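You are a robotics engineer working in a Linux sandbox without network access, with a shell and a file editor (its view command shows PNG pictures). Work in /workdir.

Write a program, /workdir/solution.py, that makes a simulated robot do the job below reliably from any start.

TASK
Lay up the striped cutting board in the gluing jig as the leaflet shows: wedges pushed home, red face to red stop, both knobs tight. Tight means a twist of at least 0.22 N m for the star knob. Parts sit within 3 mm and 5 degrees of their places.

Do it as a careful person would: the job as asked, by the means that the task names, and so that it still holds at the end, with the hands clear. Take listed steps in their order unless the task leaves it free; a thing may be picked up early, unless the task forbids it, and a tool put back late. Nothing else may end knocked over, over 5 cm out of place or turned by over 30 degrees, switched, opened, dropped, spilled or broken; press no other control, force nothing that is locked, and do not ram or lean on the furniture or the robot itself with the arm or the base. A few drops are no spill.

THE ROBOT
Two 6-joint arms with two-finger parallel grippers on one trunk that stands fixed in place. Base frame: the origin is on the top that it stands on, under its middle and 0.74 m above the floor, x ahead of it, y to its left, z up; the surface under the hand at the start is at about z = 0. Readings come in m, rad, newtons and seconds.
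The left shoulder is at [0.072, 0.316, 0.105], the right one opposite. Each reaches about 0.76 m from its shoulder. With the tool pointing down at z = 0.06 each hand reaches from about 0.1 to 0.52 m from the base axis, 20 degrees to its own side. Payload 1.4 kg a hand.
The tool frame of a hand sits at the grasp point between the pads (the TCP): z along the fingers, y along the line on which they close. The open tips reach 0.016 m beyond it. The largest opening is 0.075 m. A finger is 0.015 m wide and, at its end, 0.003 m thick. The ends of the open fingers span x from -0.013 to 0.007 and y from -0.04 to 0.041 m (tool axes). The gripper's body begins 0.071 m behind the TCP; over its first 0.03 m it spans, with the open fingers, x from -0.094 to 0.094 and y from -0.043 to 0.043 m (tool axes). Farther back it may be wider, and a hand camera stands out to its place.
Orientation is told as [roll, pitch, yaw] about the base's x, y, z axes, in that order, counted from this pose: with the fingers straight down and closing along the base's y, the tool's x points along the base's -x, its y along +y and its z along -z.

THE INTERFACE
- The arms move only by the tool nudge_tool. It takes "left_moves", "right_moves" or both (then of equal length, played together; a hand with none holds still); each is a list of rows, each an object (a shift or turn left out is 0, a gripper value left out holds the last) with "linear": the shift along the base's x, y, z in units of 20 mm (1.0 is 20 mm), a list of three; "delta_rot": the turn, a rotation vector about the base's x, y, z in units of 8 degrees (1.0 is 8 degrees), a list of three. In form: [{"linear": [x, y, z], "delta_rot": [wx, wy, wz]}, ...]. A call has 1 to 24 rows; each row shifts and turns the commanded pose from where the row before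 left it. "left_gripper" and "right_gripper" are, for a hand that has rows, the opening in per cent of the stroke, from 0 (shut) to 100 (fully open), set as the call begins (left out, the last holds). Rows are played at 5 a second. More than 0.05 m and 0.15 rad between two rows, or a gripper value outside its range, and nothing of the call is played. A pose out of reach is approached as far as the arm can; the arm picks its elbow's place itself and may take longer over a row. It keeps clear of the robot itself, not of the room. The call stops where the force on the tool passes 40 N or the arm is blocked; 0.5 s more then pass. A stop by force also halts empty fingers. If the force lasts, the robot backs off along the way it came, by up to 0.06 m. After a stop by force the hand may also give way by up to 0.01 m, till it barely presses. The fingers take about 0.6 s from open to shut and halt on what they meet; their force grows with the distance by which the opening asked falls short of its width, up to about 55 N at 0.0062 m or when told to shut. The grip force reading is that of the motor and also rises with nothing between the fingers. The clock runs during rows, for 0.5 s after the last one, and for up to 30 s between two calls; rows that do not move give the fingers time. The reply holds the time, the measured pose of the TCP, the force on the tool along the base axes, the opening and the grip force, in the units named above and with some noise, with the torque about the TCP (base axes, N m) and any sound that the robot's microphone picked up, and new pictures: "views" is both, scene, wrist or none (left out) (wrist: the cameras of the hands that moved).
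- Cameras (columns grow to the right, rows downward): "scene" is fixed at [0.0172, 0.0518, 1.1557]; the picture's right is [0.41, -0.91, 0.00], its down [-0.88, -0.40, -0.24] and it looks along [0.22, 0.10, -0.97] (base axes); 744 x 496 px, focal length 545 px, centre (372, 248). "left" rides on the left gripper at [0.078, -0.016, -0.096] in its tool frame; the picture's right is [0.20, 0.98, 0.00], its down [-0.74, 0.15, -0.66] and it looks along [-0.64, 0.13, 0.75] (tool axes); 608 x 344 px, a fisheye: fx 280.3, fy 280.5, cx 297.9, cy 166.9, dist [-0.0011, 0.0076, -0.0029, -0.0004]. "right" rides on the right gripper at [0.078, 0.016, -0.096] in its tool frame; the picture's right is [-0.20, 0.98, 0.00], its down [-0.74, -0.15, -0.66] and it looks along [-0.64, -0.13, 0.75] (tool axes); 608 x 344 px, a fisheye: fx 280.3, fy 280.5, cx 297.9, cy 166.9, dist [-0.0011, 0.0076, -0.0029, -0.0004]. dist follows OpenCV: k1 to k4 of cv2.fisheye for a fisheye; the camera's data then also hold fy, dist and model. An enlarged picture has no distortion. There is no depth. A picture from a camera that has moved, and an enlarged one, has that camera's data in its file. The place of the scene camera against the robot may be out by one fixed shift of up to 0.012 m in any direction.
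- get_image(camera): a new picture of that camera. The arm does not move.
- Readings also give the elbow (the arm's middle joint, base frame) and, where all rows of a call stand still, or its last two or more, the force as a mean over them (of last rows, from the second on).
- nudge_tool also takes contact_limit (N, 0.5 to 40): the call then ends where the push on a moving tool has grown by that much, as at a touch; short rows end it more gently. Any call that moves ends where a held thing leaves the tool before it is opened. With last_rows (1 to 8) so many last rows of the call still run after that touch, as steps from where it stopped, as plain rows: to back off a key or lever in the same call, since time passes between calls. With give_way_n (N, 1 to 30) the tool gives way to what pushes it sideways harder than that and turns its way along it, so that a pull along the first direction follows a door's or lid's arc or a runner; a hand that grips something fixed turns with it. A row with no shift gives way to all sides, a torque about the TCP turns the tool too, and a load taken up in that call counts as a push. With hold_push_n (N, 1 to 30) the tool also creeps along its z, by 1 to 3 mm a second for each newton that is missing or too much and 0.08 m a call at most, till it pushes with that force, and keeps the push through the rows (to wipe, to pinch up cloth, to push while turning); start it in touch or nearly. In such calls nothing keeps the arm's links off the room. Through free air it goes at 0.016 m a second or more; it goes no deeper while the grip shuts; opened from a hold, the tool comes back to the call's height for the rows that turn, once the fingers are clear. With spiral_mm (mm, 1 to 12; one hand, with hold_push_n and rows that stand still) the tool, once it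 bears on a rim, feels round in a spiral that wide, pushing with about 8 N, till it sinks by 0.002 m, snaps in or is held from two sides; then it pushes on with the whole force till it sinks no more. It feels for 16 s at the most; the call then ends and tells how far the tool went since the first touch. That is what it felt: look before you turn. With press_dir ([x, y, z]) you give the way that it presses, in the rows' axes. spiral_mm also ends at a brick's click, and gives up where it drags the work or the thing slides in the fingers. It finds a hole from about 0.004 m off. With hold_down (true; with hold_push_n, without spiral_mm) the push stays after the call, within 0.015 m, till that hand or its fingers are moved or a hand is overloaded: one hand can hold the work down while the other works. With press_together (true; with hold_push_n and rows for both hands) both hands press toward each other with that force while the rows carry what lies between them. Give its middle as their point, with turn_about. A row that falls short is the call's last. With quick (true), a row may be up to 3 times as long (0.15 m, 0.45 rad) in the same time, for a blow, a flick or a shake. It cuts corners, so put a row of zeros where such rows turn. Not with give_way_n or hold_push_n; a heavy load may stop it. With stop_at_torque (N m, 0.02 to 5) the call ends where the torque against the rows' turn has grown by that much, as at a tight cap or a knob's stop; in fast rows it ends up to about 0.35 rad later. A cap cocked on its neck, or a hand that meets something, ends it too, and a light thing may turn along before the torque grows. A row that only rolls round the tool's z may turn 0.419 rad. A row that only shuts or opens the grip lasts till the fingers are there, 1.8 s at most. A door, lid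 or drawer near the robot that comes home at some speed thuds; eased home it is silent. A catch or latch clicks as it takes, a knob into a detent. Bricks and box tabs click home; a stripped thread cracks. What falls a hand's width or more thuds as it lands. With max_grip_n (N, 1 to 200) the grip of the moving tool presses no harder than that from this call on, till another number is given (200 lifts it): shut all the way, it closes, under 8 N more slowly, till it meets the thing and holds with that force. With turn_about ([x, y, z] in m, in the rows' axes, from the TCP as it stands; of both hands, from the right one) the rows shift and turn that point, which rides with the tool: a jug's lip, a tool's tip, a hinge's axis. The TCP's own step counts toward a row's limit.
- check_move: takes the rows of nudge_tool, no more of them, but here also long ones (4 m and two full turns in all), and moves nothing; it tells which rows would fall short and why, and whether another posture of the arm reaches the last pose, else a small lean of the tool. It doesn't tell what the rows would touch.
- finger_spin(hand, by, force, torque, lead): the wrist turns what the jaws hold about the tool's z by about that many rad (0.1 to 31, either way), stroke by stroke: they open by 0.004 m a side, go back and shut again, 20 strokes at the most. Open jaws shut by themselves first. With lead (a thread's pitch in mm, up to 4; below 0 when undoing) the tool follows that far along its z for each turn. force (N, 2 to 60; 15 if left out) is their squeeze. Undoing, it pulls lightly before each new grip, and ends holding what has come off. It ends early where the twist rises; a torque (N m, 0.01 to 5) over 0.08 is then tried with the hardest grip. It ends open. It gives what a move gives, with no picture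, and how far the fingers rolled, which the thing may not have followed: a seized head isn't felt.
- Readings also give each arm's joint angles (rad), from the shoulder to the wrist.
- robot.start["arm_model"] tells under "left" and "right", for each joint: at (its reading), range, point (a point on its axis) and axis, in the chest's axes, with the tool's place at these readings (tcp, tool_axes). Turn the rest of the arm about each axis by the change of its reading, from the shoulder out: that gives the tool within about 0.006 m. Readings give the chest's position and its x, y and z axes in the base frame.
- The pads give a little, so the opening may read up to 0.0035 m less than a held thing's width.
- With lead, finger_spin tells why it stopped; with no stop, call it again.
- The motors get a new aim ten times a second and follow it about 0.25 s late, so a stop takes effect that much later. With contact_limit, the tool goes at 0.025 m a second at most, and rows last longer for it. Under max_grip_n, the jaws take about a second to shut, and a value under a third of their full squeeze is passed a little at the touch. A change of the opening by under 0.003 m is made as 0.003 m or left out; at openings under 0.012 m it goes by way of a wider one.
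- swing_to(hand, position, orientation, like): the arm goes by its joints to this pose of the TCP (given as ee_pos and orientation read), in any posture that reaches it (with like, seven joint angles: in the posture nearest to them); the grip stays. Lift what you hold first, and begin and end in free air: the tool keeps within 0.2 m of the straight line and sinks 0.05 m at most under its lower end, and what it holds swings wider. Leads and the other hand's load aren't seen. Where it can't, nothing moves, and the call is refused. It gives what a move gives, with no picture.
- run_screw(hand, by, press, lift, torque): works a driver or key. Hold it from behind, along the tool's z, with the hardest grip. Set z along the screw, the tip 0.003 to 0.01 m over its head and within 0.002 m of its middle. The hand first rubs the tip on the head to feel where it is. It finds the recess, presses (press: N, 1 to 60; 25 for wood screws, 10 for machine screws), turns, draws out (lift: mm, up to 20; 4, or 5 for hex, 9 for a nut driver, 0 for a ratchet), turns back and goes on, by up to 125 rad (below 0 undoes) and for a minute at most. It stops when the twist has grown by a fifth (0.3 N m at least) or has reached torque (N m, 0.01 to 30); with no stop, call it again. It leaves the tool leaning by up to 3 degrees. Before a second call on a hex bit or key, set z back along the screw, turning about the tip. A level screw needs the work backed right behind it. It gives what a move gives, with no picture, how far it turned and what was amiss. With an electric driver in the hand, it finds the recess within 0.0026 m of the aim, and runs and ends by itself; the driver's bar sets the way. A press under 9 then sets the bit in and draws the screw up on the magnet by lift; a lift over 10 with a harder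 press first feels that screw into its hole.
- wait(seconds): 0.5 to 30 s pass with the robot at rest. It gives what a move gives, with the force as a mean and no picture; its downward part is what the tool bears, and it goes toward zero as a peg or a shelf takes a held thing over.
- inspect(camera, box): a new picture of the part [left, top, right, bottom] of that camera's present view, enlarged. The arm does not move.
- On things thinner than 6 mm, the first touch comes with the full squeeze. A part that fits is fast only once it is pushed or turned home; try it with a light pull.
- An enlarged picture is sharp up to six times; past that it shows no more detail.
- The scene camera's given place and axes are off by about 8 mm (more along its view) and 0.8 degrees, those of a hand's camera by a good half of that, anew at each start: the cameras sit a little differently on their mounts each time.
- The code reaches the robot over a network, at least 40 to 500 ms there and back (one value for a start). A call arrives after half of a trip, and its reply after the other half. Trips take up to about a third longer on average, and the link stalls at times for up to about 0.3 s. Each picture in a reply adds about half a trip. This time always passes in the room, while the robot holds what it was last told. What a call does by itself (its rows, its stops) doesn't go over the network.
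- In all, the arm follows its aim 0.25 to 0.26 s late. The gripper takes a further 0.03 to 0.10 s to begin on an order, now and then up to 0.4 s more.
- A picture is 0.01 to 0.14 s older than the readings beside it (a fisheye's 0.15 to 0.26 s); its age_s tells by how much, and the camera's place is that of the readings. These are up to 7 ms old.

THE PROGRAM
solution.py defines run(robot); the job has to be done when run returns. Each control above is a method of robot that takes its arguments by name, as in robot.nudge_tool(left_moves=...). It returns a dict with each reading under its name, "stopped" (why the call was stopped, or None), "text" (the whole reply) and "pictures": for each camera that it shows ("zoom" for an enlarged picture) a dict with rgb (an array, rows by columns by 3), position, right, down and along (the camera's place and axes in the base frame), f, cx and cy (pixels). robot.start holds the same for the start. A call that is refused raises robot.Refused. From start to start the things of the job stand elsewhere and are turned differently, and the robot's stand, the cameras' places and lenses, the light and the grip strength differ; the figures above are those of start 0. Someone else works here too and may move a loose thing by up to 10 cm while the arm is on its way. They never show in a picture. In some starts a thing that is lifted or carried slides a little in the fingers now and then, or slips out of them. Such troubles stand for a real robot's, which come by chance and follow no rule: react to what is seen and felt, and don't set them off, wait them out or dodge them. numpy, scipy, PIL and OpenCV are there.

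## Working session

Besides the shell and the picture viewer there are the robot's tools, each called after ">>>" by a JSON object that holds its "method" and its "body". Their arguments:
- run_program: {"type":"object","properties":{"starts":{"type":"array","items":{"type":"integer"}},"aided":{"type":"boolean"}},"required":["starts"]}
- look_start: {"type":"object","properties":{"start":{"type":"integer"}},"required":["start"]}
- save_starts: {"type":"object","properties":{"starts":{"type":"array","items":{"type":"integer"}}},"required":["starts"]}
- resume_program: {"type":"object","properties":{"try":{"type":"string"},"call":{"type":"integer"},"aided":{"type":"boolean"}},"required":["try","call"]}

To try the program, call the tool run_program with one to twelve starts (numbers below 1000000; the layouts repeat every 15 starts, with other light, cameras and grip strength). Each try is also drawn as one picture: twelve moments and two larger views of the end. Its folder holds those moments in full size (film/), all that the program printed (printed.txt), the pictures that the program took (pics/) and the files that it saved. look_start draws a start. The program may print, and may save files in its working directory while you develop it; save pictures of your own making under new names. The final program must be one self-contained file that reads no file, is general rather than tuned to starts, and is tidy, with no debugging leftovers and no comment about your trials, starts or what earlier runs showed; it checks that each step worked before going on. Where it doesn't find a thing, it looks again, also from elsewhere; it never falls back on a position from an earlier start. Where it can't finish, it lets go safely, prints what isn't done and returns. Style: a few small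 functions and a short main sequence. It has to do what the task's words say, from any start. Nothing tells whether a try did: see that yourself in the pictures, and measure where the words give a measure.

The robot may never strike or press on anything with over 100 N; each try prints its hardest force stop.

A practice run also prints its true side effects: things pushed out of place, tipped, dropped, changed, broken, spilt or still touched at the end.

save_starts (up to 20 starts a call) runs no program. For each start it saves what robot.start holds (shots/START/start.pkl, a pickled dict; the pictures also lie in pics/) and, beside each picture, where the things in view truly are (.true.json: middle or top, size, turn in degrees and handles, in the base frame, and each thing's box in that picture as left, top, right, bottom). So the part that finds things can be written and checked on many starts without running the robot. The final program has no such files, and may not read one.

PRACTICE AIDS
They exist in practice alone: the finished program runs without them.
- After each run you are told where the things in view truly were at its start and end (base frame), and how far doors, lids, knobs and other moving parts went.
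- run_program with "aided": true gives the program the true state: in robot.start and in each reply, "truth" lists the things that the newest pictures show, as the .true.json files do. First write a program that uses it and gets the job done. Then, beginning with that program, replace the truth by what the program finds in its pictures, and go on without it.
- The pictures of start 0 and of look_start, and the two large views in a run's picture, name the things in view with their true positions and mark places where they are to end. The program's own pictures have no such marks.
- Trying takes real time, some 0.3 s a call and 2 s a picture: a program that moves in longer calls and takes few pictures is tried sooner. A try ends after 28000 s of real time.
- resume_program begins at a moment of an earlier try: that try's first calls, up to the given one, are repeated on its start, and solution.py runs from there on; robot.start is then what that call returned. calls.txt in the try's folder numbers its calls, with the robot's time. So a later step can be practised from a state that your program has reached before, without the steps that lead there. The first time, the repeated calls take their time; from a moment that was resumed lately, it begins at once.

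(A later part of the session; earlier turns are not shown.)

View /workdir/dev/m1.png

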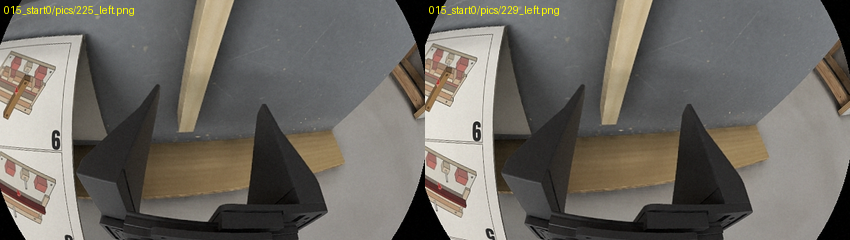

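```bash
cd /workdir && wc -l src/* && cat src/c1* src/c2*
```

```text
  204 src/c1.py
  362 src/c2.py
  111 src/c3.py
  160 src/c4.py
  309 src/c5.py
 1146 total
"""Lay up the striped cutting board in its gluing jig.

Lengths are in mm, angles in rad, and a pose is a 4 x 4 matrix.  The hand cameras find every thing by its
colours and edges.  One Kalman filter holds both where the things are and how far each arm's readings are
off, so every picture also makes the arms more exact.
"""
import collections
import functools
import itertools

import cv2
import numpy as np
from scipy.linalg import block_diag
from scipy.spatial import ConvexHull
from scipy.spatial.transform import Rotation

inv, norm, DEG = np.linalg.inv, np.linalg.norm, np.pi / 180
RANDOM = np.random.default_rng(0)


class Trouble(Exception):
    """A step did not work."""


# ---------------------------------------------------------------- geometry

def pose(x=0, y=0, z=0, rx=0, ry=0, rz=0):
    T = np.eye(4)
    T[:3, :3], T[:3, 3] = cv2.Rodrigues(np.array([rx, ry, rz], float))[0], (x, y, z)
    return T


def twist(T):
    """The six numbers that pose() turns into T."""
    return np.concatenate([T[:3, 3], cv2.Rodrigues(T[:3, :3])[0][:, 0]])


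def apply(T, points):
    return points @ T[:3, :3].T + T[:3, 3]


def between(A, B, share):
    T = A @ pose(0, 0, 0, *share * twist(inv(A) @ B)[3:])
    T[:3, 3] += share * (B - A)[:3, 3]
    return T


def apart(A, B):
    """The distance and the angle between two poses."""
    step = twist(inv(A) @ B)
    return np.array([norm(step[:3]), norm(step[3:])])


def unit(v):
    return v / np.maximum(norm(v, axis=-1, keepdims=True), 1e-9)


def box(xs, ys, zs):
    return list(itertools.product(xs, ys, zs))


def drum(x, y, radius, zs, sides=16):
    return [(x + radius * np.cos(a), y + radius * np.sin(a), z) for a in np.arange(sides) * 2 * np.pi / sides for z in zs]


class Shape:
    """A union of convex solids, each given as (colour, corners); later solids paint over earlier ones."""

    def __init__(self, *solids):
        self.hulls = [ConvexHull(np.array(corners, float)) for _, corners in solids]
        self.colours = np.array([colour for colour, _ in solids])
        faces = [np.unique(hull.equations.round(6), axis=0) for hull in self.hulls]
        self.planes, self.firsts = np.concatenate(faces), np.cumsum([0] + [len(f) for f in faces[:-1]])
        self.corners = np.concatenate([hull.points for hull in self.hulls])
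        self.low, self.high = self.corners.min(0), self.corners.max(0)
        self.middle, self.size = (self.low + self.high) / 2, norm(self.high - self.low)
        self.long = self.high[0] > 5 * self.high[1]

    def distances(self, points):
        """How far each point lies at least outside each solid."""
        return np.maximum.reduceat(points @ self.planes[:, :3].T + self.planes[:, 3], self.firsts, axis=1)

    def hides(self, eye, points, margin=.3):
        slope = (points - eye) @ self.planes[:, :3].T
        t = -(self.planes[:, :3] @ eye + self.planes[:, 3] + margin) / np.where(abs(slope) < 1e-9, 1e-9, slope)
        enter = np.maximum.reduceat(np.where(slope < 0, t, 0), self.firsts, axis=1)
        leave = np.minimum.reduceat(np.where(slope >= 0, t, 1), self.firsts, axis=1)
        return (enter.clip(0) < leave.clip(None, 1)).any(1)

    def edges(self):
        """Points along the edges: place, direction, both faces' normals, solid, edge number, count on that edge."""
        rows = []
        for solid, hull in enumerate(self.hulls):
            for i, k in itertools.product(range(len(hull.simplices)), range(3)):
                j = hull.neighbors[i, k]
                n1, n2 = hull.equations[[i, j], :3]
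                if j > i and n1 @ n2 < .9999:
                    a, b = hull.points[np.delete(hull.simplices[i], k)]
                    steps, number = int(norm(b - a) / 1.5) + 1, len(rows)
                    rows += [(a + (b - a) * (s + .5) / steps, unit(b - a), n1, n2, solid, number, s - steps // 2)
                             for s in range(steps)]
        columns = [np.array(column) for column in zip(*rows)]
        depth, solid = self.distances(columns[0]), columns[4]
        twin = (self.colours == self.colours[solid, None]) & (np.arange(len(self.hulls)) != solid[:, None])
        keep = ~(depth < np.where(twin, .05, -.05)).any(1) & (self.colours[solid] != 'unseen')
        return [column[keep] for column in columns]

    def skin(self):
        """Points strewn over the bare surface: place, normal, colour."""
        rows = []
        for solid, hull in enumerate(self.hulls):
            a, b, c = hull.points[hull.simplices].transpose(1, 0, 2)
            area = norm(np.cross(b - a, c - a), axis=1)
            face = RANDOM.choice(len(area), int(np.clip(hull.area / 60, 100, 2000)), p=area / area.sum())
            places = (RANDOM.dirichlet([1, 1, 1], len(face))[..., None] * hull.points[hull.simplices[face]]).sum(1)
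            depth = self.distances(places)
            keep = (depth[:, :solid] > -.01).all(1) & (depth[:, solid + 1:] > .01).all(1)
            rows += [(p, n, self.colours[solid]) for p, n in zip(places[keep], hull.equations[face[keep], :3])]
        return [np.array(column) for column in zip(*rows)]

    def feelers(self):
        """Points that stand for the whole shape in a test for room."""
        if self.size > 1000:
            return self.corners
        return np.concatenate([self.corners, self.edges[0][self.edges[6] % 8 == 0], self.skin[0][::8]])


def clearance(movers, obstacles, least=25):
    """The least distance between two lists of (shape, pose), counted up to least."""
    for (a, A), (b, B) in itertools.product(movers, obstacles):
        if norm(apply(A, a.middle) - apply(B, b.middle)) < (a.size + b.size) / 2 + least:
            for one, other, T in ((a, b, inv(B) @ A), (b, a, inv(A) @ B)):
                points = apply(T, one.feelers)
                near = points[((points > other.low - least) & (points < other.high + least)).all(1)]
                least = min(least, other.distances(near).min()) if len(near) else least
    return least


# ---------------------------------------------------------------- the things
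# A part's frame lies under its middle, and the fingers close along its y.  The jig's frame lies on the bench
# under the middle of the fence's inner face, with x toward the fence.

STRIPS = {'cherry': 28, 'maple': 18, 'walnut': 30, 'padauk': 14}
LAY_UP = ['cherry', 'maple', 'walnut', 'padauk', 'maple', 'cherry']
PLATE, STRIP_TOP, STUD_TOP = 17.4, 47.4, 97.6
RAIL_Y, STOP_Y, STUD_X = 120.6, 77.7, (14.4, -190.2)
HOLE_X = (STUD_X[0] - STUD_X[1]) / 2

SHAPES = {wood: Shape((wood, box((-120, 120), (-w / 2, w / 2), (0, 30)))) for wood, w in STRIPS.items()}
SHAPES['caul'] = Shape(('oak', box((-119, 119), (-16, 16), (0, 25))),
                       *[('hole', drum(x, 0, 5, (-.1, 25.1))) for x in (-HOLE_X, HOLE_X)])
SHAPES['wedge'] = Shape(('beech', box((-10.5, 19), (-15, 15), (0,)) + box((-19, 19), (-15, 15), (65,))),
                        ('red', box((-10.6, -10), (-14.9, 14.9), (0,)) + box((-19.1, -12), (-14.9, 14.9), (65.1,))))
SHAPES['knob'] = Shape(('black', drum(0, 0, 9.7, (0, 12.1))), ('black', drum(0, 0, 15, (12, 24), 12)),
                       *[('black', apply(pose(rz=a * DEG), np.array(drum(-13.5, 0, 5.5, (12, 24), 12)
                                                                    + drum(13.5, 0, 5.5, (12, 24), 12))))
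                         for a in (0, 60, 120)], ('brass', drum(0, 0, 5.7, (-.1, 24.1))))
SHAPES['jig'] = Shape(
    ('white', box((-210, 30.5), (-140, 140), (0, PLATE))), ('pine', box((0, 30.5), (-140, 140), (PLATE, 44.6))),
    ('pine', box((-205.4, -175), (-15.2, 15.2), (PLATE, 45))),
    *[('pine', box((-126.7, 0), (s * RAIL_Y, s * 139.5), (PLATE, 26.8))) for s in (1, -1)],
    *[('red', box((-207.5, -165.6), (y - 21.9, y + 21.9), (PLATE,)) + box((-207.5, -170.3), (y - 21.9, y + 21.9), (53.5,)))
      for y in (STOP_Y, -STOP_Y)],
    *[('steel', drum(x, 0, 3.8, (44.6, STUD_TOP), 12)) for x in STUD_X])
SHAPES['leaflet'] = Shape(('white', box((-96, -94), (-210, 210), (0,)) + box((46, 48), (-210, 210), (266,))),
                          ('unseen', box((-93, 96), (-200, 200), (0,)) + box((39,), (-200, 200), (245,))))
SHAPES['tub'] = Shape(('white', drum(0, 0, 52, (0, 84))), ('orange', drum(0, 0, 59, (84, 93))),
                      ('white', drum(0, 0, 43, (92, 93.1))))
BENCH = Shape(('grey', box((-1500, 1500), (-1500, 1500), (-300, 0))))
WALL = Shape(('white', box((280, 400), (-1500, 1500), (0, 900))))
MAST = Shape(('black', drum(0, 0, 47, (0, 95))), ('black', drum(0, 0, 25, (95,)) + drum(-130, 0, 60, (600,))))

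FINGER = [(13.7, 7, -5.25, -.45, 2), (-14.4, 8.15, -30.4, .57, 6.3), (-50, 9.2, -59.9, 2.5, 20.6), (-56.5, 6.15, -75.4, 2.9, 24.2)]
TIP = 15


@functools.cache
def fingers(gap):
    """Both fingers in the tool's frame; a row of FINGER is a section: z, front x, back x, inner y, outer y."""
    cuts = [[box(row[1:3], (s * (gap / 2 + row[3]), s * (gap / 2 + row[4])), row[:1]) for row in FINGER] for s in (1, -1)]
    return Shape(*[('black', a + b) for side in cuts for a, b in zip(side, side[1:])])


@functools.cache
def palm(gap):
    return Shape(*[('black', box((-92, 7), (s * (gap / 2 + 2), s * (gap / 2 + 25)), (-70, -56))) for s in (1, -1)],
                 ('black', box((-92, 7), (-46, 46), (-84, -62))), ('black', drum(-44, 0, 28, (-200, -80), 8)))


@functools.cache
def camera_mount(sign):
    return Shape(('black', box((74, 102), (-18 * sign - 14, -18 * sign + 14), (-122, -94)) + box((-20,), (-15, 15), (-170, -130))))


def hand(gap, sign):
    return [fingers(round(gap)), palm(round(gap)), camera_mount(sign)]


LIMBS = [Shape(('white', corners)) for corners in (
    drum(0, 0, 45, (-105, 30), 8), drum(0, 0, 42, (-30, 295), 8),
    box((-30, 275), (-38, 38), (25, 95)) + box((-30, 30), (-38, 38), (-30,)), box((-35, 35), (-40, 40), (-105, 30)))]


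# ---------------------------------------------------------------- what is known

class Filter:
    """An iterated Kalman filter whose state grows as unknowns are added."""

    def __init__(self):
        self.x, self.P = np.zeros(0), np.zeros((0, 0))

    def add(self, spread):
        self.x, self.P = np.r_[self.x, np.zeros(len(spread))], block_diag(self.P, np.diag(np.square(spread)))
        return np.arange(len(self.x) - len(spread), len(self.x))

    def renew(self, index, spread, keep=0.):
        """Forget what is known of these unknowns, but for the share to keep."""
        self.x[index] *= keep
        self.P[index] *= keep
        self.P[:, index] *= keep
        self.P[index, index] += (1 - keep ** 2) * np.square(spread)

    def slope(self, function, index):
        value = function()
        H = np.zeros((len(value), len(self.x)))
        for i in index:
            self.x[i] += 1e-3
            H[:, i] = (function() - value) / 1e-3
            self.x[i] -= 1e-3
        return value, H

    def update(self, misfit, index):
        """Take in that misfit() is zero, give or take one; tells how surprising that is."""
        before = self.x.copy()
        for _ in range(2):
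            value, H = self.slope(misfit, index)
            news, weight = value + H @ (before - self.x), inv(H @ self.P @ H.T + np.eye(len(value)))
            gain = self.P @ H.T @ weight
            self.x = before - gain @ news
        self.P = self.P - gain @ H @ self.P
        self.P = (self.P + self.P.T) / 2
        return np.sqrt(news @ weight @ news)


def lying(T, shift, turn):
    """The spread, along its own axes, of a pose on a level surface."""
    up = abs(T[2, :3]) > .7
    return np.r_[np.where(up, .3, shift), np.where(up, turn, .003)]


class Thing:
    """Something whose pose is estimated: in the room, or in the frame of the tool that holds it."""

    def __init__(self, filter_, kind, shape=None):
        self.filter, self.kind, self.shape = filter_, kind, shape or SHAPES[kind]
< truncated lines 283-349 >
...6])
        self.index = np.r_[self.offset, self.slack, self.sag, self.foot, self.seat]

    def loosen(self, q):
        """The errors that no model covers hold only near the posture in which they were seen."""
        self.filter.renew(self.slack, self.SLACK, np.exp(-norm(q - self.slack_at) / .6))
        self.slack_at = q

    def error(self, q):
        """What has to be added to the joint readings q."""
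        x, frames = self.filter.x, np.array(chain(self.base, q))
        axes = np.array([frame[:3, axis] for frame, (axis, _) in zip(frames, LINKS)])
        lever = (apply(frames[-1], np.array([-40, 0, -100])) - frames[:-1, :3, 3]) / 1000
        return x[self.offset] + x[self.slack] + (SAG + x[self.sag]) * (axes[:, 1] * lever[:, 0] - axes[:, 0] * lever[:, 1])

    def frames(self, q=None):
        q = self.q if q is None else q
        return chain(self.base @ pose(*self.filter.x[self.foot]), q + self.error(q))

    def tool(self, q=None):
        return self.frames(q)[-1]

    def lens(self):
        """The camera's pose in the tool's frame."""
        return self.mount @ pose(*self.filter.x[self.seat])

    def solve(self, T, margin=.03):
        """The joint readings at which the tool is truly at T, or None if that is not within the limits."""
        true = joints(self.base @ pose(*self.filter.x[self.foot]), T)
        if true is None or (true < LOWEST - .15).any() or (true > HIGHEST + .15).any():
            return None
        q = true - self.error(true - self.filter.x[self.offset])
        return q if (q > LOWEST + margin).all() and (q < HIGHEST - margin).all() else None


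# ---------------------------------------------------------------- seeing

# log(red / green), log(green / blue) and the range of log(green), each counted from the bench top's
COLOURS = {'cherry': (.49, .47, -.9, 0), 'maple': (.09, .21, -.3, .65), 'walnut': (.22, .19, -1.4, -.25),
           'padauk': (.86, .15, -1.5, -.4), 'oak': (.24, .41, -.8, .25), 'beech': (.3, .4, -.8, .35),
           'pine': (.16, .24, -.2, .5), 'red': (.98, .11, -1.3, -.3), 'white': (.03, .05, .35, .8),
           'black': (.03, .04, -2.5, -.45), 'brass': (.22, .62, -1, .3), 'orange': (.56, .76, -.5, .2),
           'hole': (.35, .6, -2.5, -.45)}


class Picture:
    """A hand camera's picture, with the arm's readings at that moment."""

    def __init__(self, arm, data):
        self.arm, self.q, self.gap = arm, arm.q, round(arm.gap, 1)
        self.rgb = cv2.GaussianBlur(data['rgb'].astype(np.float32), (0, 0), .7)
        self.focal, self.centre = (float(data['f']), float(data['fy'])), (float(data['cx']), float(data['cy']))
        self.bend = [float(k) for k in data['dist']]
        self.likeness = functools.cache(self.likeness)
        self.mask_hand(())

    def camera(self):
        return self.arm.tool(self.q) @ self.arm.lens()

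    def view(self, thing):
        """The thing's pose as the camera sees it."""
        return inv(self.arm.lens()) @ thing.local if thing.holder is self.arm else inv(self.camera()) @ thing.T

    def project(self, points):
        x, y, z = np.moveaxis(points, -1, 0)
        r = np.sqrt(x * x + y * y) + 1e-9
        angle = np.minimum(np.arctan2(r, z), 1.6)
        (k1, k2, k3, k4), a = self.bend, angle * angle
        scale = angle * (1 + a * (k1 + a * (k2 + a * (k3 + a * k4)))) / r
        return np.stack([x * scale * self.focal[0] + self.centre[0], y * scale * self.focal[1] + self.centre[1]], -1)

    def mask_hand(self, shapes):
        self.clear = np.zeros(self.rgb.shape[:2], np.uint8)
        cv2.circle(self.clear, np.int32(self.centre), int(self.focal[0] * 1.09), 1, -1)
        for hull in (hull for shape in shapes for hull in shape.hulls):
            ends = apply(inv(self.arm.lens()), hull.points[hull.simplices[:, :2]])
            pixels = self.project(np.linspace(ends[:, 0], ends[:, 1], 5).reshape(-1, 3))
            cv2.fillConvexPoly(self.clear, cv2.convexHull(pixels.round().astype(np.int32)), 0)
        self.clear = cv2.erode(self.clear, np.ones((7, 7)), borderValue=0)

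    def at(self, image, pixels):
        u, v = np.moveaxis(pixels + .5, -1, 0).astype(int)
        return image[v.clip(0, image.shape[0] - 1), u.clip(0, image.shape[1] - 1)]

    def tints(self):
        red, green, blue = cv2.split(np.log(self.rgb + 4))
        tints = np.dstack([red - green, green - blue, green])
        grey = tints[(self.clear > 0) & (abs(tints[..., :2]) < .12).all(2) & (green > 4.4)]
        bench = grey[grey[:, 2] <= np.percentile(grey[:, 2], 55)] if len(grey) else [(0, 0, 4.85)]
        return tints - np.median(bench, axis=0) - (0, 0, .06)

    def likeness(self, colour):
        """How much each pixel looks like this colour, from 0 to 1."""
        a, b, darkest, lightest = COLOURS[colour]
        off = ((self.tints[..., 0] - a) / (.05 + .2 * a)) ** 2 + ((self.tints[..., 1] - b) / (.06 + .17 * b)) ** 2
        off += ((self.tints[..., 2] - self.tints[..., 2].clip(darkest, lightest)) / .12) ** 2
        return np.where(self.clear, 1 / (1 + off * off), .4).astype(np.float32)

    def paint_scores(self, shape, poses, count):
        """For each pose: how well the faces have their colours, and the pixels just outside do not."""
        views = (inv(self.camera()) @ poses).astype(np.float32)
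        eyes = -np.einsum('kji,kj->ki', views[:, :3, :3], views[:, :3, 3])
        facing = lambda points, normals: eyes @ normals.T - (points * normals).sum(1)
        pixels = lambda points: self.project(points.astype(np.float32) @ views[:, :3, :3].transpose(0, 2, 1) + views[:, None, :3, 3])
        score, (spots, normals, colours), (rim, _, n1, n2, solid, _, _) = 1, shape.skin, shape.edges
        names = [name for name in dict.fromkeys(shape.colours) if name in COLOURS]
        for name in names:
            i = RANDOM.choice(np.flatnonzero((colours == name) & (normals @ poses[0, 2, :3] > -.5)), count)
            j = RANDOM.choice(np.flatnonzero(shape.colours[solid] == name), count)
            inner = facing(spots[i], normals[i]).clip(0)
            outer = (facing(rim[j], n1[j]) > 0) != (facing(rim[j], n2[j]) > 0)
            own = (self.at(self.likeness(name), pixels(spots[i])) * inner).sum(1) / (inner.sum(1) + 1e-6)
            beside = pixels(rim[j] + (3 + np.ptp(rim) / 100) * (n1[j] + n2[j]))
            spill = (self.at(self.likeness(name), beside) * (.4 + .6 * self.at(self.clear, beside)) * outer).sum(1) / (outer.sum(1) + 1)
            score = score * ((own - spill).clip(0) + .02) ** ((2 if name == names[0] else 1) / (len(names) + 1))
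        return score

    def search(self, shape, rest, places, count, heading=None):
        """The likeliest poses, with their scores, of a shape that rests like this near one of these places."""
        size, middle = shape.size, apply(rest, shape.middle)
        rest, top = pose(*-middle[:2]) @ rest, min(1.4 * middle[2], 20 if size > 300 else 90)
        pixels = self.project(apply(inv(self.camera()), np.c_[places, np.full(len(places), top)]))
        likely = cv2.dilate(self.likeness(shape.colours[0]), np.ones((5, 5)))
        places = places[(self.at(likely, pixels) > .45) | ((self.at(self.clear, pixels) == 0) & (size > 300))]
        turns = np.arange(0, 2 * np.pi, np.clip(25 / size, .12, .5)) if heading is None else heading + np.arange(-.2, .21, .1)
        trials = np.array([(*place, turn) for place in places for turn in turns]).reshape(-1, 3)

        def poses(rows):
            T = np.tile(np.eye(4), (len(rows), 1, 1))
            T[:, :3, :3], T[:, :2, 3] = Rotation.from_rotvec(rows[:, 2:] * (0, 0, 1)).as_matrix(), rows[:, :2]
            return T @ rest

        def best(rows, samples, number):
            scores = self.paint_scores(shape, poses(rows), samples)
            order = np.argsort(-scores)[:number]
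            return rows[order], scores[order]

        found = []
        trials = best(best(RANDOM.permutation(trials)[:80000], 10, 2000)[0], 60, 400)[0] if len(trials) else trials
        while len(trials) and len(found) < count:
            rows = trials[:1]
            for spread in (9, 6, 3, 1.5):
                rows = rows[RANDOM.integers(len(rows), size=100)] + RANDOM.normal(size=(100, 3)) * spread * (1, 1, 2 / size)
                rows, scores = best(rows, 150, 6)
            found.append((scores[0], poses(rows.mean(0)[None])[0]))
            centres = np.c_[trials[1:, :2], np.full(len(trials) - 1, top)]
            trials = trials[1:][shape.distances(apply(inv(found[-1][1]), centres)).min(1) > 12]
        return sorted(found, key=lambda item: -item[0])

    def outline(self, shape, view, blockers):
        """The edge points that should show: their places, directions and weights, and which lie on a rim."""
        places, along, n1, n2, _, number, count = shape.edges
        eye = inv(view)[:3, 3]
        rays, scale = unit(eye - places), self.focal[0] / norm(eye - places, axis=1)
        first, second = [(rays * n).sum(1) * scale > .09 for n in (n1, n2)]
        i = np.flatnonzero(((first != second) | (first & ((n1 * n2).sum(1) < .7))) & (count % np.ceil(2.5 / scale) == 0))
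        i = i[self.at(self.clear, self.project(apply(view, places[i]))) > 0]
        for other, its_view, margin in [(shape, view, .3), *blockers]:
            T = inv(its_view) @ view
            i = i[~other.hides(apply(T, eye), apply(T, places[i]), margin)]
        return places[i], along[i], 1 / np.sqrt(1 + np.bincount(number[i])[number[i]] / 4), (first != second)[i]

    def profiles(self, places, along, view, reach):
        """How strong an edge is across each point, and how a small move of the thing shifts that point."""
        pixels = self.project(apply(view, places))
        tangent = unit(self.project(apply(view, places + along * .01)) - pixels)
        normal = tangent @ [[0, 1], [-1, 0]]
        moves = [pose(*row) for row in np.eye(6) * 1e-4]
        slope = np.array([((self.project(apply(view @ M, places)) - pixels) * normal).sum(1) for M in moves]).T / 1e-4
        line = pixels[:, None] + np.arange(-reach - .5, reach + .6, .5)[:, None] * normal[:, None]
        colour = sum(cv2.remap(self.rgb, (line + s * tangent[:, None]).astype(np.float32), None, cv2.INTER_LINEAR)
                     for s in (-1.5, 0, 1.5)) / 3
        change = norm(colour[:, 2:] - colour[:, :-2], axis=2) / (colour.mean((1, 2))[:, None] + 40)
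        return change * self.at(self.clear, line[:, 1:-1]), slope

    def coarse_fit(self, places, along, view, spread):
        """The move of the thing, within its spread, that lays the most of its outline on edges."""
        slope = self.profiles(places, along, view, 1)[1]
        reach = int(np.clip(3 * np.sqrt(((slope @ spread) * slope).sum(1)).max(), 4, 50))
        change = self.profiles(places, along, view, reach)[0]
        change, root = change / (change + .08), np.linalg.cholesky(spread + 1e-10 * np.eye(6))
        trials = RANDOM.normal(size=(1000, 6))
        for blur in np.geomspace(reach / 3, 1, 7):
            smooth = cv2.GaussianBlur(change, (0, 1), blur) - cv2.GaussianBlur(change, (0, 1), 3 * blur + 3)
            columns = (2 * (trials @ (slope @ root).T + reach) + .5).astype(int).clip(0, 4 * reach)
            scores = smooth[np.arange(len(places)), columns].mean(1) - .001 * (trials ** 2).sum(1)
            best = trials[np.argsort(-scores)[:40]]
            trials = RANDOM.multivariate_normal(best.mean(0), 1.5 * np.cov(best.T) + 1e-4 * np.eye(6), 1000)
            trials[:40] = best
        return root @ best[0]

    def slide(self, shape, view, spread, blockers):
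        """The shift of a long part along its length that puts its ends where its edges end."""
        def score(shift):
            places, along, _, rim = self.outline(shape, view @ pose(shift), blockers)
            change = self.profiles(places, along, view @ pose(shift), 1)[0].max(1) if len(places) else np.zeros(0)
            return ((change / (change + .05) - .5) * np.where(rim, 1, .4)).sum() - (shift / spread) ** 2 / 4
        rough = max(np.arange(-1, 1, 6 / min(3 * spread, 150)) * min(3 * spread, 150), key=score)
        return max(rough + np.arange(-12, 12, 1.2), key=score)

    def fit(self, shape, expected, spread, blockers):
        """Fit the outline: the view found, equations for a further move, and the share of the rim that shows."""
        view, rows, lengthwise = expected, None, spread[0, 0] ** .5 * shape.long
        narrow = np.diag([3 / max(lengthwise, 3), 1, 1, 1, 1, 1])
        for turn, reach in enumerate((None, 3, 2, 3, 2, 2)):
            if turn == 3 and lengthwise > 3:
                view = view @ pose(self.slide(shape, view, lengthwise, blockers))
            places, along, weight, rim = self.outline(shape, view, blockers)
            if rim.sum() < 8:
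                return view, rows, None
            if reach is None:
                view = view @ pose(*self.coarse_fit(places, along, view, narrow @ spread @ narrow))
                continue
            change, slope = self.profiles(places, along, view, reach)
            left, middle, right = change[:, :-2], change[:, 1:-1], change[:, 2:]
            offsets = np.arange(-reach + .5, reach, .5)
            peaks = middle * (middle >= left) * (middle > right)
            pick = np.arange(len(places)), (peaks * np.exp(-(offsets / reach) ** 2)).argmax(1)
            shift = offsets[pick[1]] + (left - right)[pick] / np.minimum((left - 2 * middle + right)[pick], -1e-6) / 4
            weight, step = weight * (peaks[pick] > .03) / .5, np.zeros(6)
            prior = inv(spread + 1e-10 * np.eye(6))
            for _ in range(4):
                robust = weight / np.sqrt(1 + ((shift - slope @ step) / (reach * .3)) ** 2) ** 1.5
                rows = np.c_[slope, shift] * robust[:, None]
                step = np.linalg.solve(rows[:, :6].T @ rows[:, :6] + prior,
                                       rows[:, :6].T @ rows[:, 6] - prior @ twist(inv(expected) @ view))
            view = view @ pose(*step)
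            rows[:, 6] -= rows[:, :6] @ step
        return view, np.linalg.qr(rows, mode='r')[:6], ((abs(shift - slope @ step) < 1) & (weight > 0))[rim].mean()

    def measure(self, thing, others=(), least=.55):
        """Learn from a thing's edges where it and the camera are; False if it isn't there, None if it is hidden."""
        self.arm.loosen(self.q)
        filter_, index, expected = thing.filter, np.r_[self.arm.index, thing.index], self.view(thing)
        H = filter_.slope(lambda: twist(inv(expected) @ self.view(thing)), index)[1]
        blockers = [(other.shape, self.view(other), -.5) for other in others if other is not thing]
        view, rows, self.share = self.fit(thing.shape, expected, H @ filter_.P @ H.T, blockers)
        if self.share is None or self.share < least:
            return None if self.share is None else False
        filter_.update(lambda: rows[:, :6] @ twist(inv(view) @ self.view(thing)) - rows[:, 6], index)
        return True
```

```bash
cd /workdir && cat src/c3* src/c4*
```

```text
# ---------------------------------------------------------------- the room

WANTED = {'jig': 1, 'walnut': 1, 'caul': 1, 'leaflet': 1, 'padauk': 1, 'maple': 2, 'cherry': 2, 'tub': 1, 'wedge': 2, 'knob': 2}
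SYMMETRY = {'jig': 1, 'leaflet': 1, 'wedge': 1, 'knob': 6, 'tub': 16}


def likenesses(kind, T):
    """All the poses in which a thing looks just as it does at T."""
    count = SYMMETRY.get(kind, 2)
    return [T @ pose(rz=2 * np.pi * k / count) for k in range(count)]


class Room:
    """The things on the bench, as far as they have been seen."""

    def __init__(self, robot):
        self.filter, self.things, self.fitted = Filter(), [], []
        self.wall, self.mast = Thing(self.filter, 'wall', WALL), Thing(self.filter, 'mast', MAST)
        self.mast.put(pose(), np.zeros(6))
        self.left, self.right = self.arms = [Arm(robot, self, side) for side in ('left', 'right')]

    def all(self, kind):
        return [thing for thing in self.things if thing.kind == kind]

    @property
    def jig(self):
        return self.all('jig')[0]

    def missing(self):
        return [kind for kind, count in WANTED.items() if len(self.all(kind)) < count and kind != 'tub']

    def fixtures(self):
        if not self.all('jig'):
            return [self.mast]
        self.wall.put(self.jig.T, np.zeros(6))
        return [self.mast, self.wall]

    def bare(self, picture, points, but=None):
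        """Which of these points are neither in nor behind a known thing."""
        eye, free = picture.camera()[:3, 3], np.ones(len(points), bool)
        for thing in self.things + self.fixtures():
            if thing is not but:
                T = inv(thing.T)
                free[free] = ~thing.shape.hides(apply(T, eye), apply(T, points[free]), -3)
        return free

    def sightings(self, picture, thing, centre, radius):
        """Where around a place the colours speak for the thing: (score, picture, pose as the camera sees it)."""
        steps = np.arange(-radius, radius + 1, 20 if thing.kind in ('jig', 'leaflet') else 9)
        places = np.array(box(steps, steps, (20,)))
        places = places[norm(places[:, :2], axis=1) <= radius] + (*centre[:2], 0)
        heading = twist(self.jig.T)[5] if thing.kind == 'leaflet' else None
        found = picture.search(thing.shape, pose(), places[self.bare(picture, places, thing), :2], 2, heading)
        return [(score, picture, inv(picture.camera()) @ T) for score, T in found
                if self.bare(picture, apply(T, np.array([[0, 0, 20]])), thing)[0]]

    def seek(self, pictures, thing, centre, radius, least, afresh=True):
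        """Look for a thing by its colours, and believe the best sighting whose edges agree."""
        sightings = [found for picture in pictures for found in self.sightings(picture, thing, centre, radius)]
        for score, picture, view in sorted(sightings, key=lambda found: -found[0]):
            self.note('seek' if afresh else 'again', picture, thing, score, picture.camera() @ view)
            if score < least:
                break
            picture.arm.loosen(picture.q)
            saved = self.filter.x.copy(), self.filter.P.copy(), thing.guess, thing.holder
            if afresh:
                thing.put(picture.camera() @ view, lying(picture.camera() @ view, 100, 1))
            view = min(likenesses(thing.kind, view), key=lambda U: norm(twist(inv(U) @ picture.view(thing))[3:]))
            size = thing.shape.size
            misfit = lambda: twist(inv(view) @ picture.view(thing))[[0, 1, 5]] / (50 if thing.shape.long else 3 + size / 70, 3 + size / 100, .03 + 8 / size)
            surprise = self.filter.update(misfit, np.r_[picture.arm.index, thing.index])
            if surprise < 5 and picture.measure(thing, self.things):
                return True
            self.note('fail', picture, thing, surprise, picture.camera() @ view)
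            self.filter.x, self.filter.P, thing.guess, thing.holder = saved
        return False

    def follow(self, picture, thing):
        """Measure a known thing again, by way of its colours if the camera's place is still in doubt."""
        expected = picture.view(thing)
        H = self.filter.slope(lambda: twist(inv(expected) @ picture.view(thing))[:2], np.r_[picture.arm.index, thing.index])[1]
        doubt = np.sqrt(np.trace(H @ self.filter.P @ H.T))
        if doubt > 12:
            return self.seek([picture], thing, thing.middle, 3 * doubt, .65 if thing.kind in STRIPS else .5, afresh=False)
        return picture.measure(thing, self.things)

    def discover(self, pictures, kinds):
        """Find what is still wanted of these kinds."""
        for kind in kinds:
            while len(self.all(kind)) < WANTED[kind] and (kind == 'jig' or self.all('jig')):
                thing = Thing(self.filter, kind)
                centre = (300, 0) if kind == 'jig' else apply(self.jig.T, np.array([180 if kind == 'leaflet' else -90, 0, 0]))
                if not self.seek(pictures, thing, centre, 70 if kind == 'leaflet' else 650, .25):
                    break
                self.things.append(thing)
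                for picture in pictures:
                    self.follow(picture, thing)
                    if kind == 'caul':
                        self.follow(picture, self.jig)

    def refresh(self, picture, but=None):
        """Measure all that is near in this picture, and follow up loose things that have been moved."""
        for thing in self.things:
            if thing is not but and thing.kind != 'leaflet' and not thing.holder and norm(picture.view(thing)[:3, 3]) < 450:
                if self.follow(picture, thing) is False and thing.kind != 'jig' and thing not in self.fitted:
                    self.seek([picture], thing, thing.middle, 120, .6)

    def note(self, *a):
        pass


# ---------------------------------------------------------------- moving

def lookout(heading, turn):
    """A high posture in which the hand's camera looks straight down."""
    return np.array([heading, -.1, -.1, -.1, .7 * turn, -1.9 * turn])


class Arm(Linkage):
    """An arm that goes to true poses, leading its joints by as much as friction holds them back."""
    LAG, STIFFNESS = np.array([.25, .6, .6, .45, .7, .6]) * DEG, np.array([80, 80, 80, 20, 10, 10]) * 1000

    def __init__(self, robot, room, side):
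        super().__init__(room.filter, side)
        self.robot, self.room, self.held = robot, room, None
        self.read(robot.start)
        self.aim = self.goal = self.q

    def read(self, reply):
        j, s = reply[f'{self.side}_joint angles'], self.sign
        self.q = np.array([-s * j[0], j[1], j[3] - np.pi / 2, j[4] - np.pi / 2, s * (j[5] - np.pi / 2), s * j[6]])
        self.gap = reply[f'{self.side}_finger_gap'] * 1000
        return reply

    def nudge(self, rows, **options):
        return self.read(self.robot.nudge_tool(**{f'{self.side}_moves': rows}, **options))

    def grip(self, gap):
        self.nudge([{}] * 5, **{f'{self.side}_gripper': float(np.clip(gap / .75, 0, 100))})

    def look(self):
        picture = Picture(self, self.nudge([{}], views='wrist')['pictures'][self.side])
        picture.mask_hand(hand(self.gap, self.sign)[:2])
        return picture

    def regain(self):
        """Command the pose in which the arm is, after a call that left its command unknown."""
        reply = self.nudge([{}])
        self.read(self.robot.swing_to(hand=self.side, position=reply[f'{self.side}_ee_pos'], like=reply[f'{self.side}_joint angles'],
                                      orientation=reply[f'{self.side}_orientation']))
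        self.aim = self.goal = self.q

    def command(self, aims, step):
        """Lead the command through these joint positions, in rows of at most step."""
        poses = [chain(self.base, self.aim)[-1]]
        for aim in aims:
            count = int(max(*apart(poses[-1], chain(self.base, aim)[-1]) / (step, .11), *abs(aim - self.aim) / .09)) + 1
            poses += [chain(self.base, q)[-1] for q in np.linspace(self.aim, aim, count + 1)[1:]]
            self.aim = aim
        rows = [{'linear': list((B - A)[:3, 3] / 20), 'delta_rot': list(twist(B @ inv(A))[3:] / (8 * DEG))}
                for A, B in zip(poses, poses[1:])] + [{}] * 2
        for first in range(0, len(rows), 24):
            stopped = self.nudge(rows[first:first + 24])['stopped']
            if stopped:
                self.aim = self.goal = self.q
                raise Trouble(f'the {self.side} arm stopped: {stopped}')

    def droop(self, q):
        """By how much the load bends each joint."""
        if not self.held:
            return np.zeros(6)
        frames = chain(self.base, q)
        middle, weight = apply(frames[-1] @ self.held.local, self.held.shape.middle), 6.4e-6 * self.held.shape.hulls[0].volume
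        return np.array([np.cross(middle - T[:3, 3], (0, 0, weight)) @ T[:3, axis] for T, (axis, _) in zip(frames, LINKS)]) / self.STIFFNESS

    def lead(self, path, step=30):
        """Bring the joints along this path."""
        aims, ahead = [], self.aim - self.goal
        for q in path:
            change, self.goal = q - self.goal, q
            short = self.droop(q) + self.LAG * np.sign(change) - ahead
            ahead = ahead + short * (1 - np.exp(-abs(change) / np.where(short * change > 0, .2 * DEG, 2 * DEG)))
            aims.append(np.clip(q + ahead, LOWEST, HIGHEST))
        self.command(aims, step)

    def move(self, *poses, step=8):
        """Go straight to each of these poses in turn."""
        path = []
        for A, B in zip([self.tool(self.goal), *poses], poses):
            count = int(max(apart(A, B) / (step, step / 300))) + 1
            path += [self.solve(between(A, B, (k + 1) / count), -.05) for k in range(count)]
        if any(q is None for q in path):
            raise Trouble(f'a move is out of reach for the {self.side} arm')
        self.lead(path)

    def settle(self, T, tolerance=(1.2, .6 * DEG)):
        """Go to a pose in free air, and correct what the readings show to be missing."""
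        self.move(T)
        for _ in range(6):
            if (apart(self.tool(), T) < tolerance).all():
                break
            self.command([self.aim + (self.goal - self.q).clip(-DEG, DEG)], 30)

    def body(self, q, gap=None):
        """The arm's limbs, then its hand, as (shape, pose)."""
        frames = self.frames(q)
        return list(zip(LIMBS, frames)) + [(shape, frames[-1]) for shape in hand(self.gap if gap is None else gap, self.sign)]

    def obstacles(self, but=()):
        return [(thing.shape, thing.T) for thing in self.room.things + self.room.fixtures() if thing not in (self.held, *but)]

    def leeway(self, q, obstacles, gap=None, load=(), least=25):
        """How far the arm, with the (shape, pose in the tool) that it carries, is from touching anything."""
        body = self.body(q, gap)
        front = body[4:] + [(shape, body[-1][1] @ local) for shape, local in load]
        return clearance(front, body[:2], clearance(body[2:4] + front, obstacles, least))

    def route(self, goal):
        """Joint positions from here to the goal, past all that is known."""
        others = [part for arm in self.room.arms if arm is not self for part in arm.body(arm.q)]
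        load = [(self.held.shape, self.held.local)] if self.held else []
        leeway = functools.partial(self.leeway, obstacles=self.obstacles() + others, load=load, least=18)
        ends = [(q, leeway(q)) for q in (self.goal, goal)]
        for attempt in range(400):
            spread, vias = min(attempt / 60, 1), []
            for share in (RANDOM.uniform(0, .4), RANDOM.uniform(.6, 1)):
                shift = spread * RANDOM.normal((0, -.2, -.05, 0, 0, 0), (.2, .2, .25, .2, .1, .5))
                shift[3] -= shift[1] + shift[2]
                vias.append(np.clip(self.goal + share * (goal - self.goal) + shift, LOWEST + .05, HIGHEST - .05))
            path = [q for a, b in zip([self.goal, *vias], [*vias, goal])
                    for q in np.linspace(a, b, int(norm((b - a) * (1.5, 1.5, 1, .7, .6, .5)) / .08) + 2)[1:]]
            if all(leeway(q) > min(17, *[room - 1 + 40 * norm(q - end) for end, room in ends])
                   for q in RANDOM.permutation(path)):
                return [*vias, goal]
        raise Trouble(f'the {self.side} arm finds no free way')

    def travel(self, goal):
        """Go by a free way to a posture or a pose."""
        goal = goal if goal.ndim == 1 else self.solve(goal, 0)
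        if goal is None:
            raise Trouble(f'a place is out of reach for the {self.side} arm')
        if norm(goal - self.goal) > .01:
            self.lead(self.route(goal), 35)

    def above(self, T, height):
        """A pose this much higher than T, leaning outward as far as the reach demands."""
        x, y = unit((T - self.base)[:2, 3])
        for lean in np.arange(0, .7, .05):
            U = pose(*T[:3, 3] + (0, 0, height), y * lean, -x * lean) @ pose(*-T[:3, 3]) @ T
            if self.solve(U, .04) is not None:
                return U
        return pose(z=height) @ T

    def rise(self, height):
        T = self.tool(self.goal)
        self.move(self.above(T, min(height, 35)), self.above(T, height), step=10)

    def first_free(self, poses, obstacles, gap=None):
        """The number of the first of these poses that is within reach and leaves room."""
        for number, T in enumerate(poses):
            q = self.solve(T, .04)
            if q is not None and self.leeway(q, obstacles, gap) > 5:
                return number
        raise Trouble(f'there is no room for the {self.side} hand')

    def park(self):
        """Go to a high posture at the arm's own side."""
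        postures = [lookout(self.sign * heading, self.sign) for heading in (.7, .3, 0, -.3, -.6)]
        self.travel(next((q for q in postures if self.leeway(q, self.obstacles(), least=80) > 60), postures[-1]))
```

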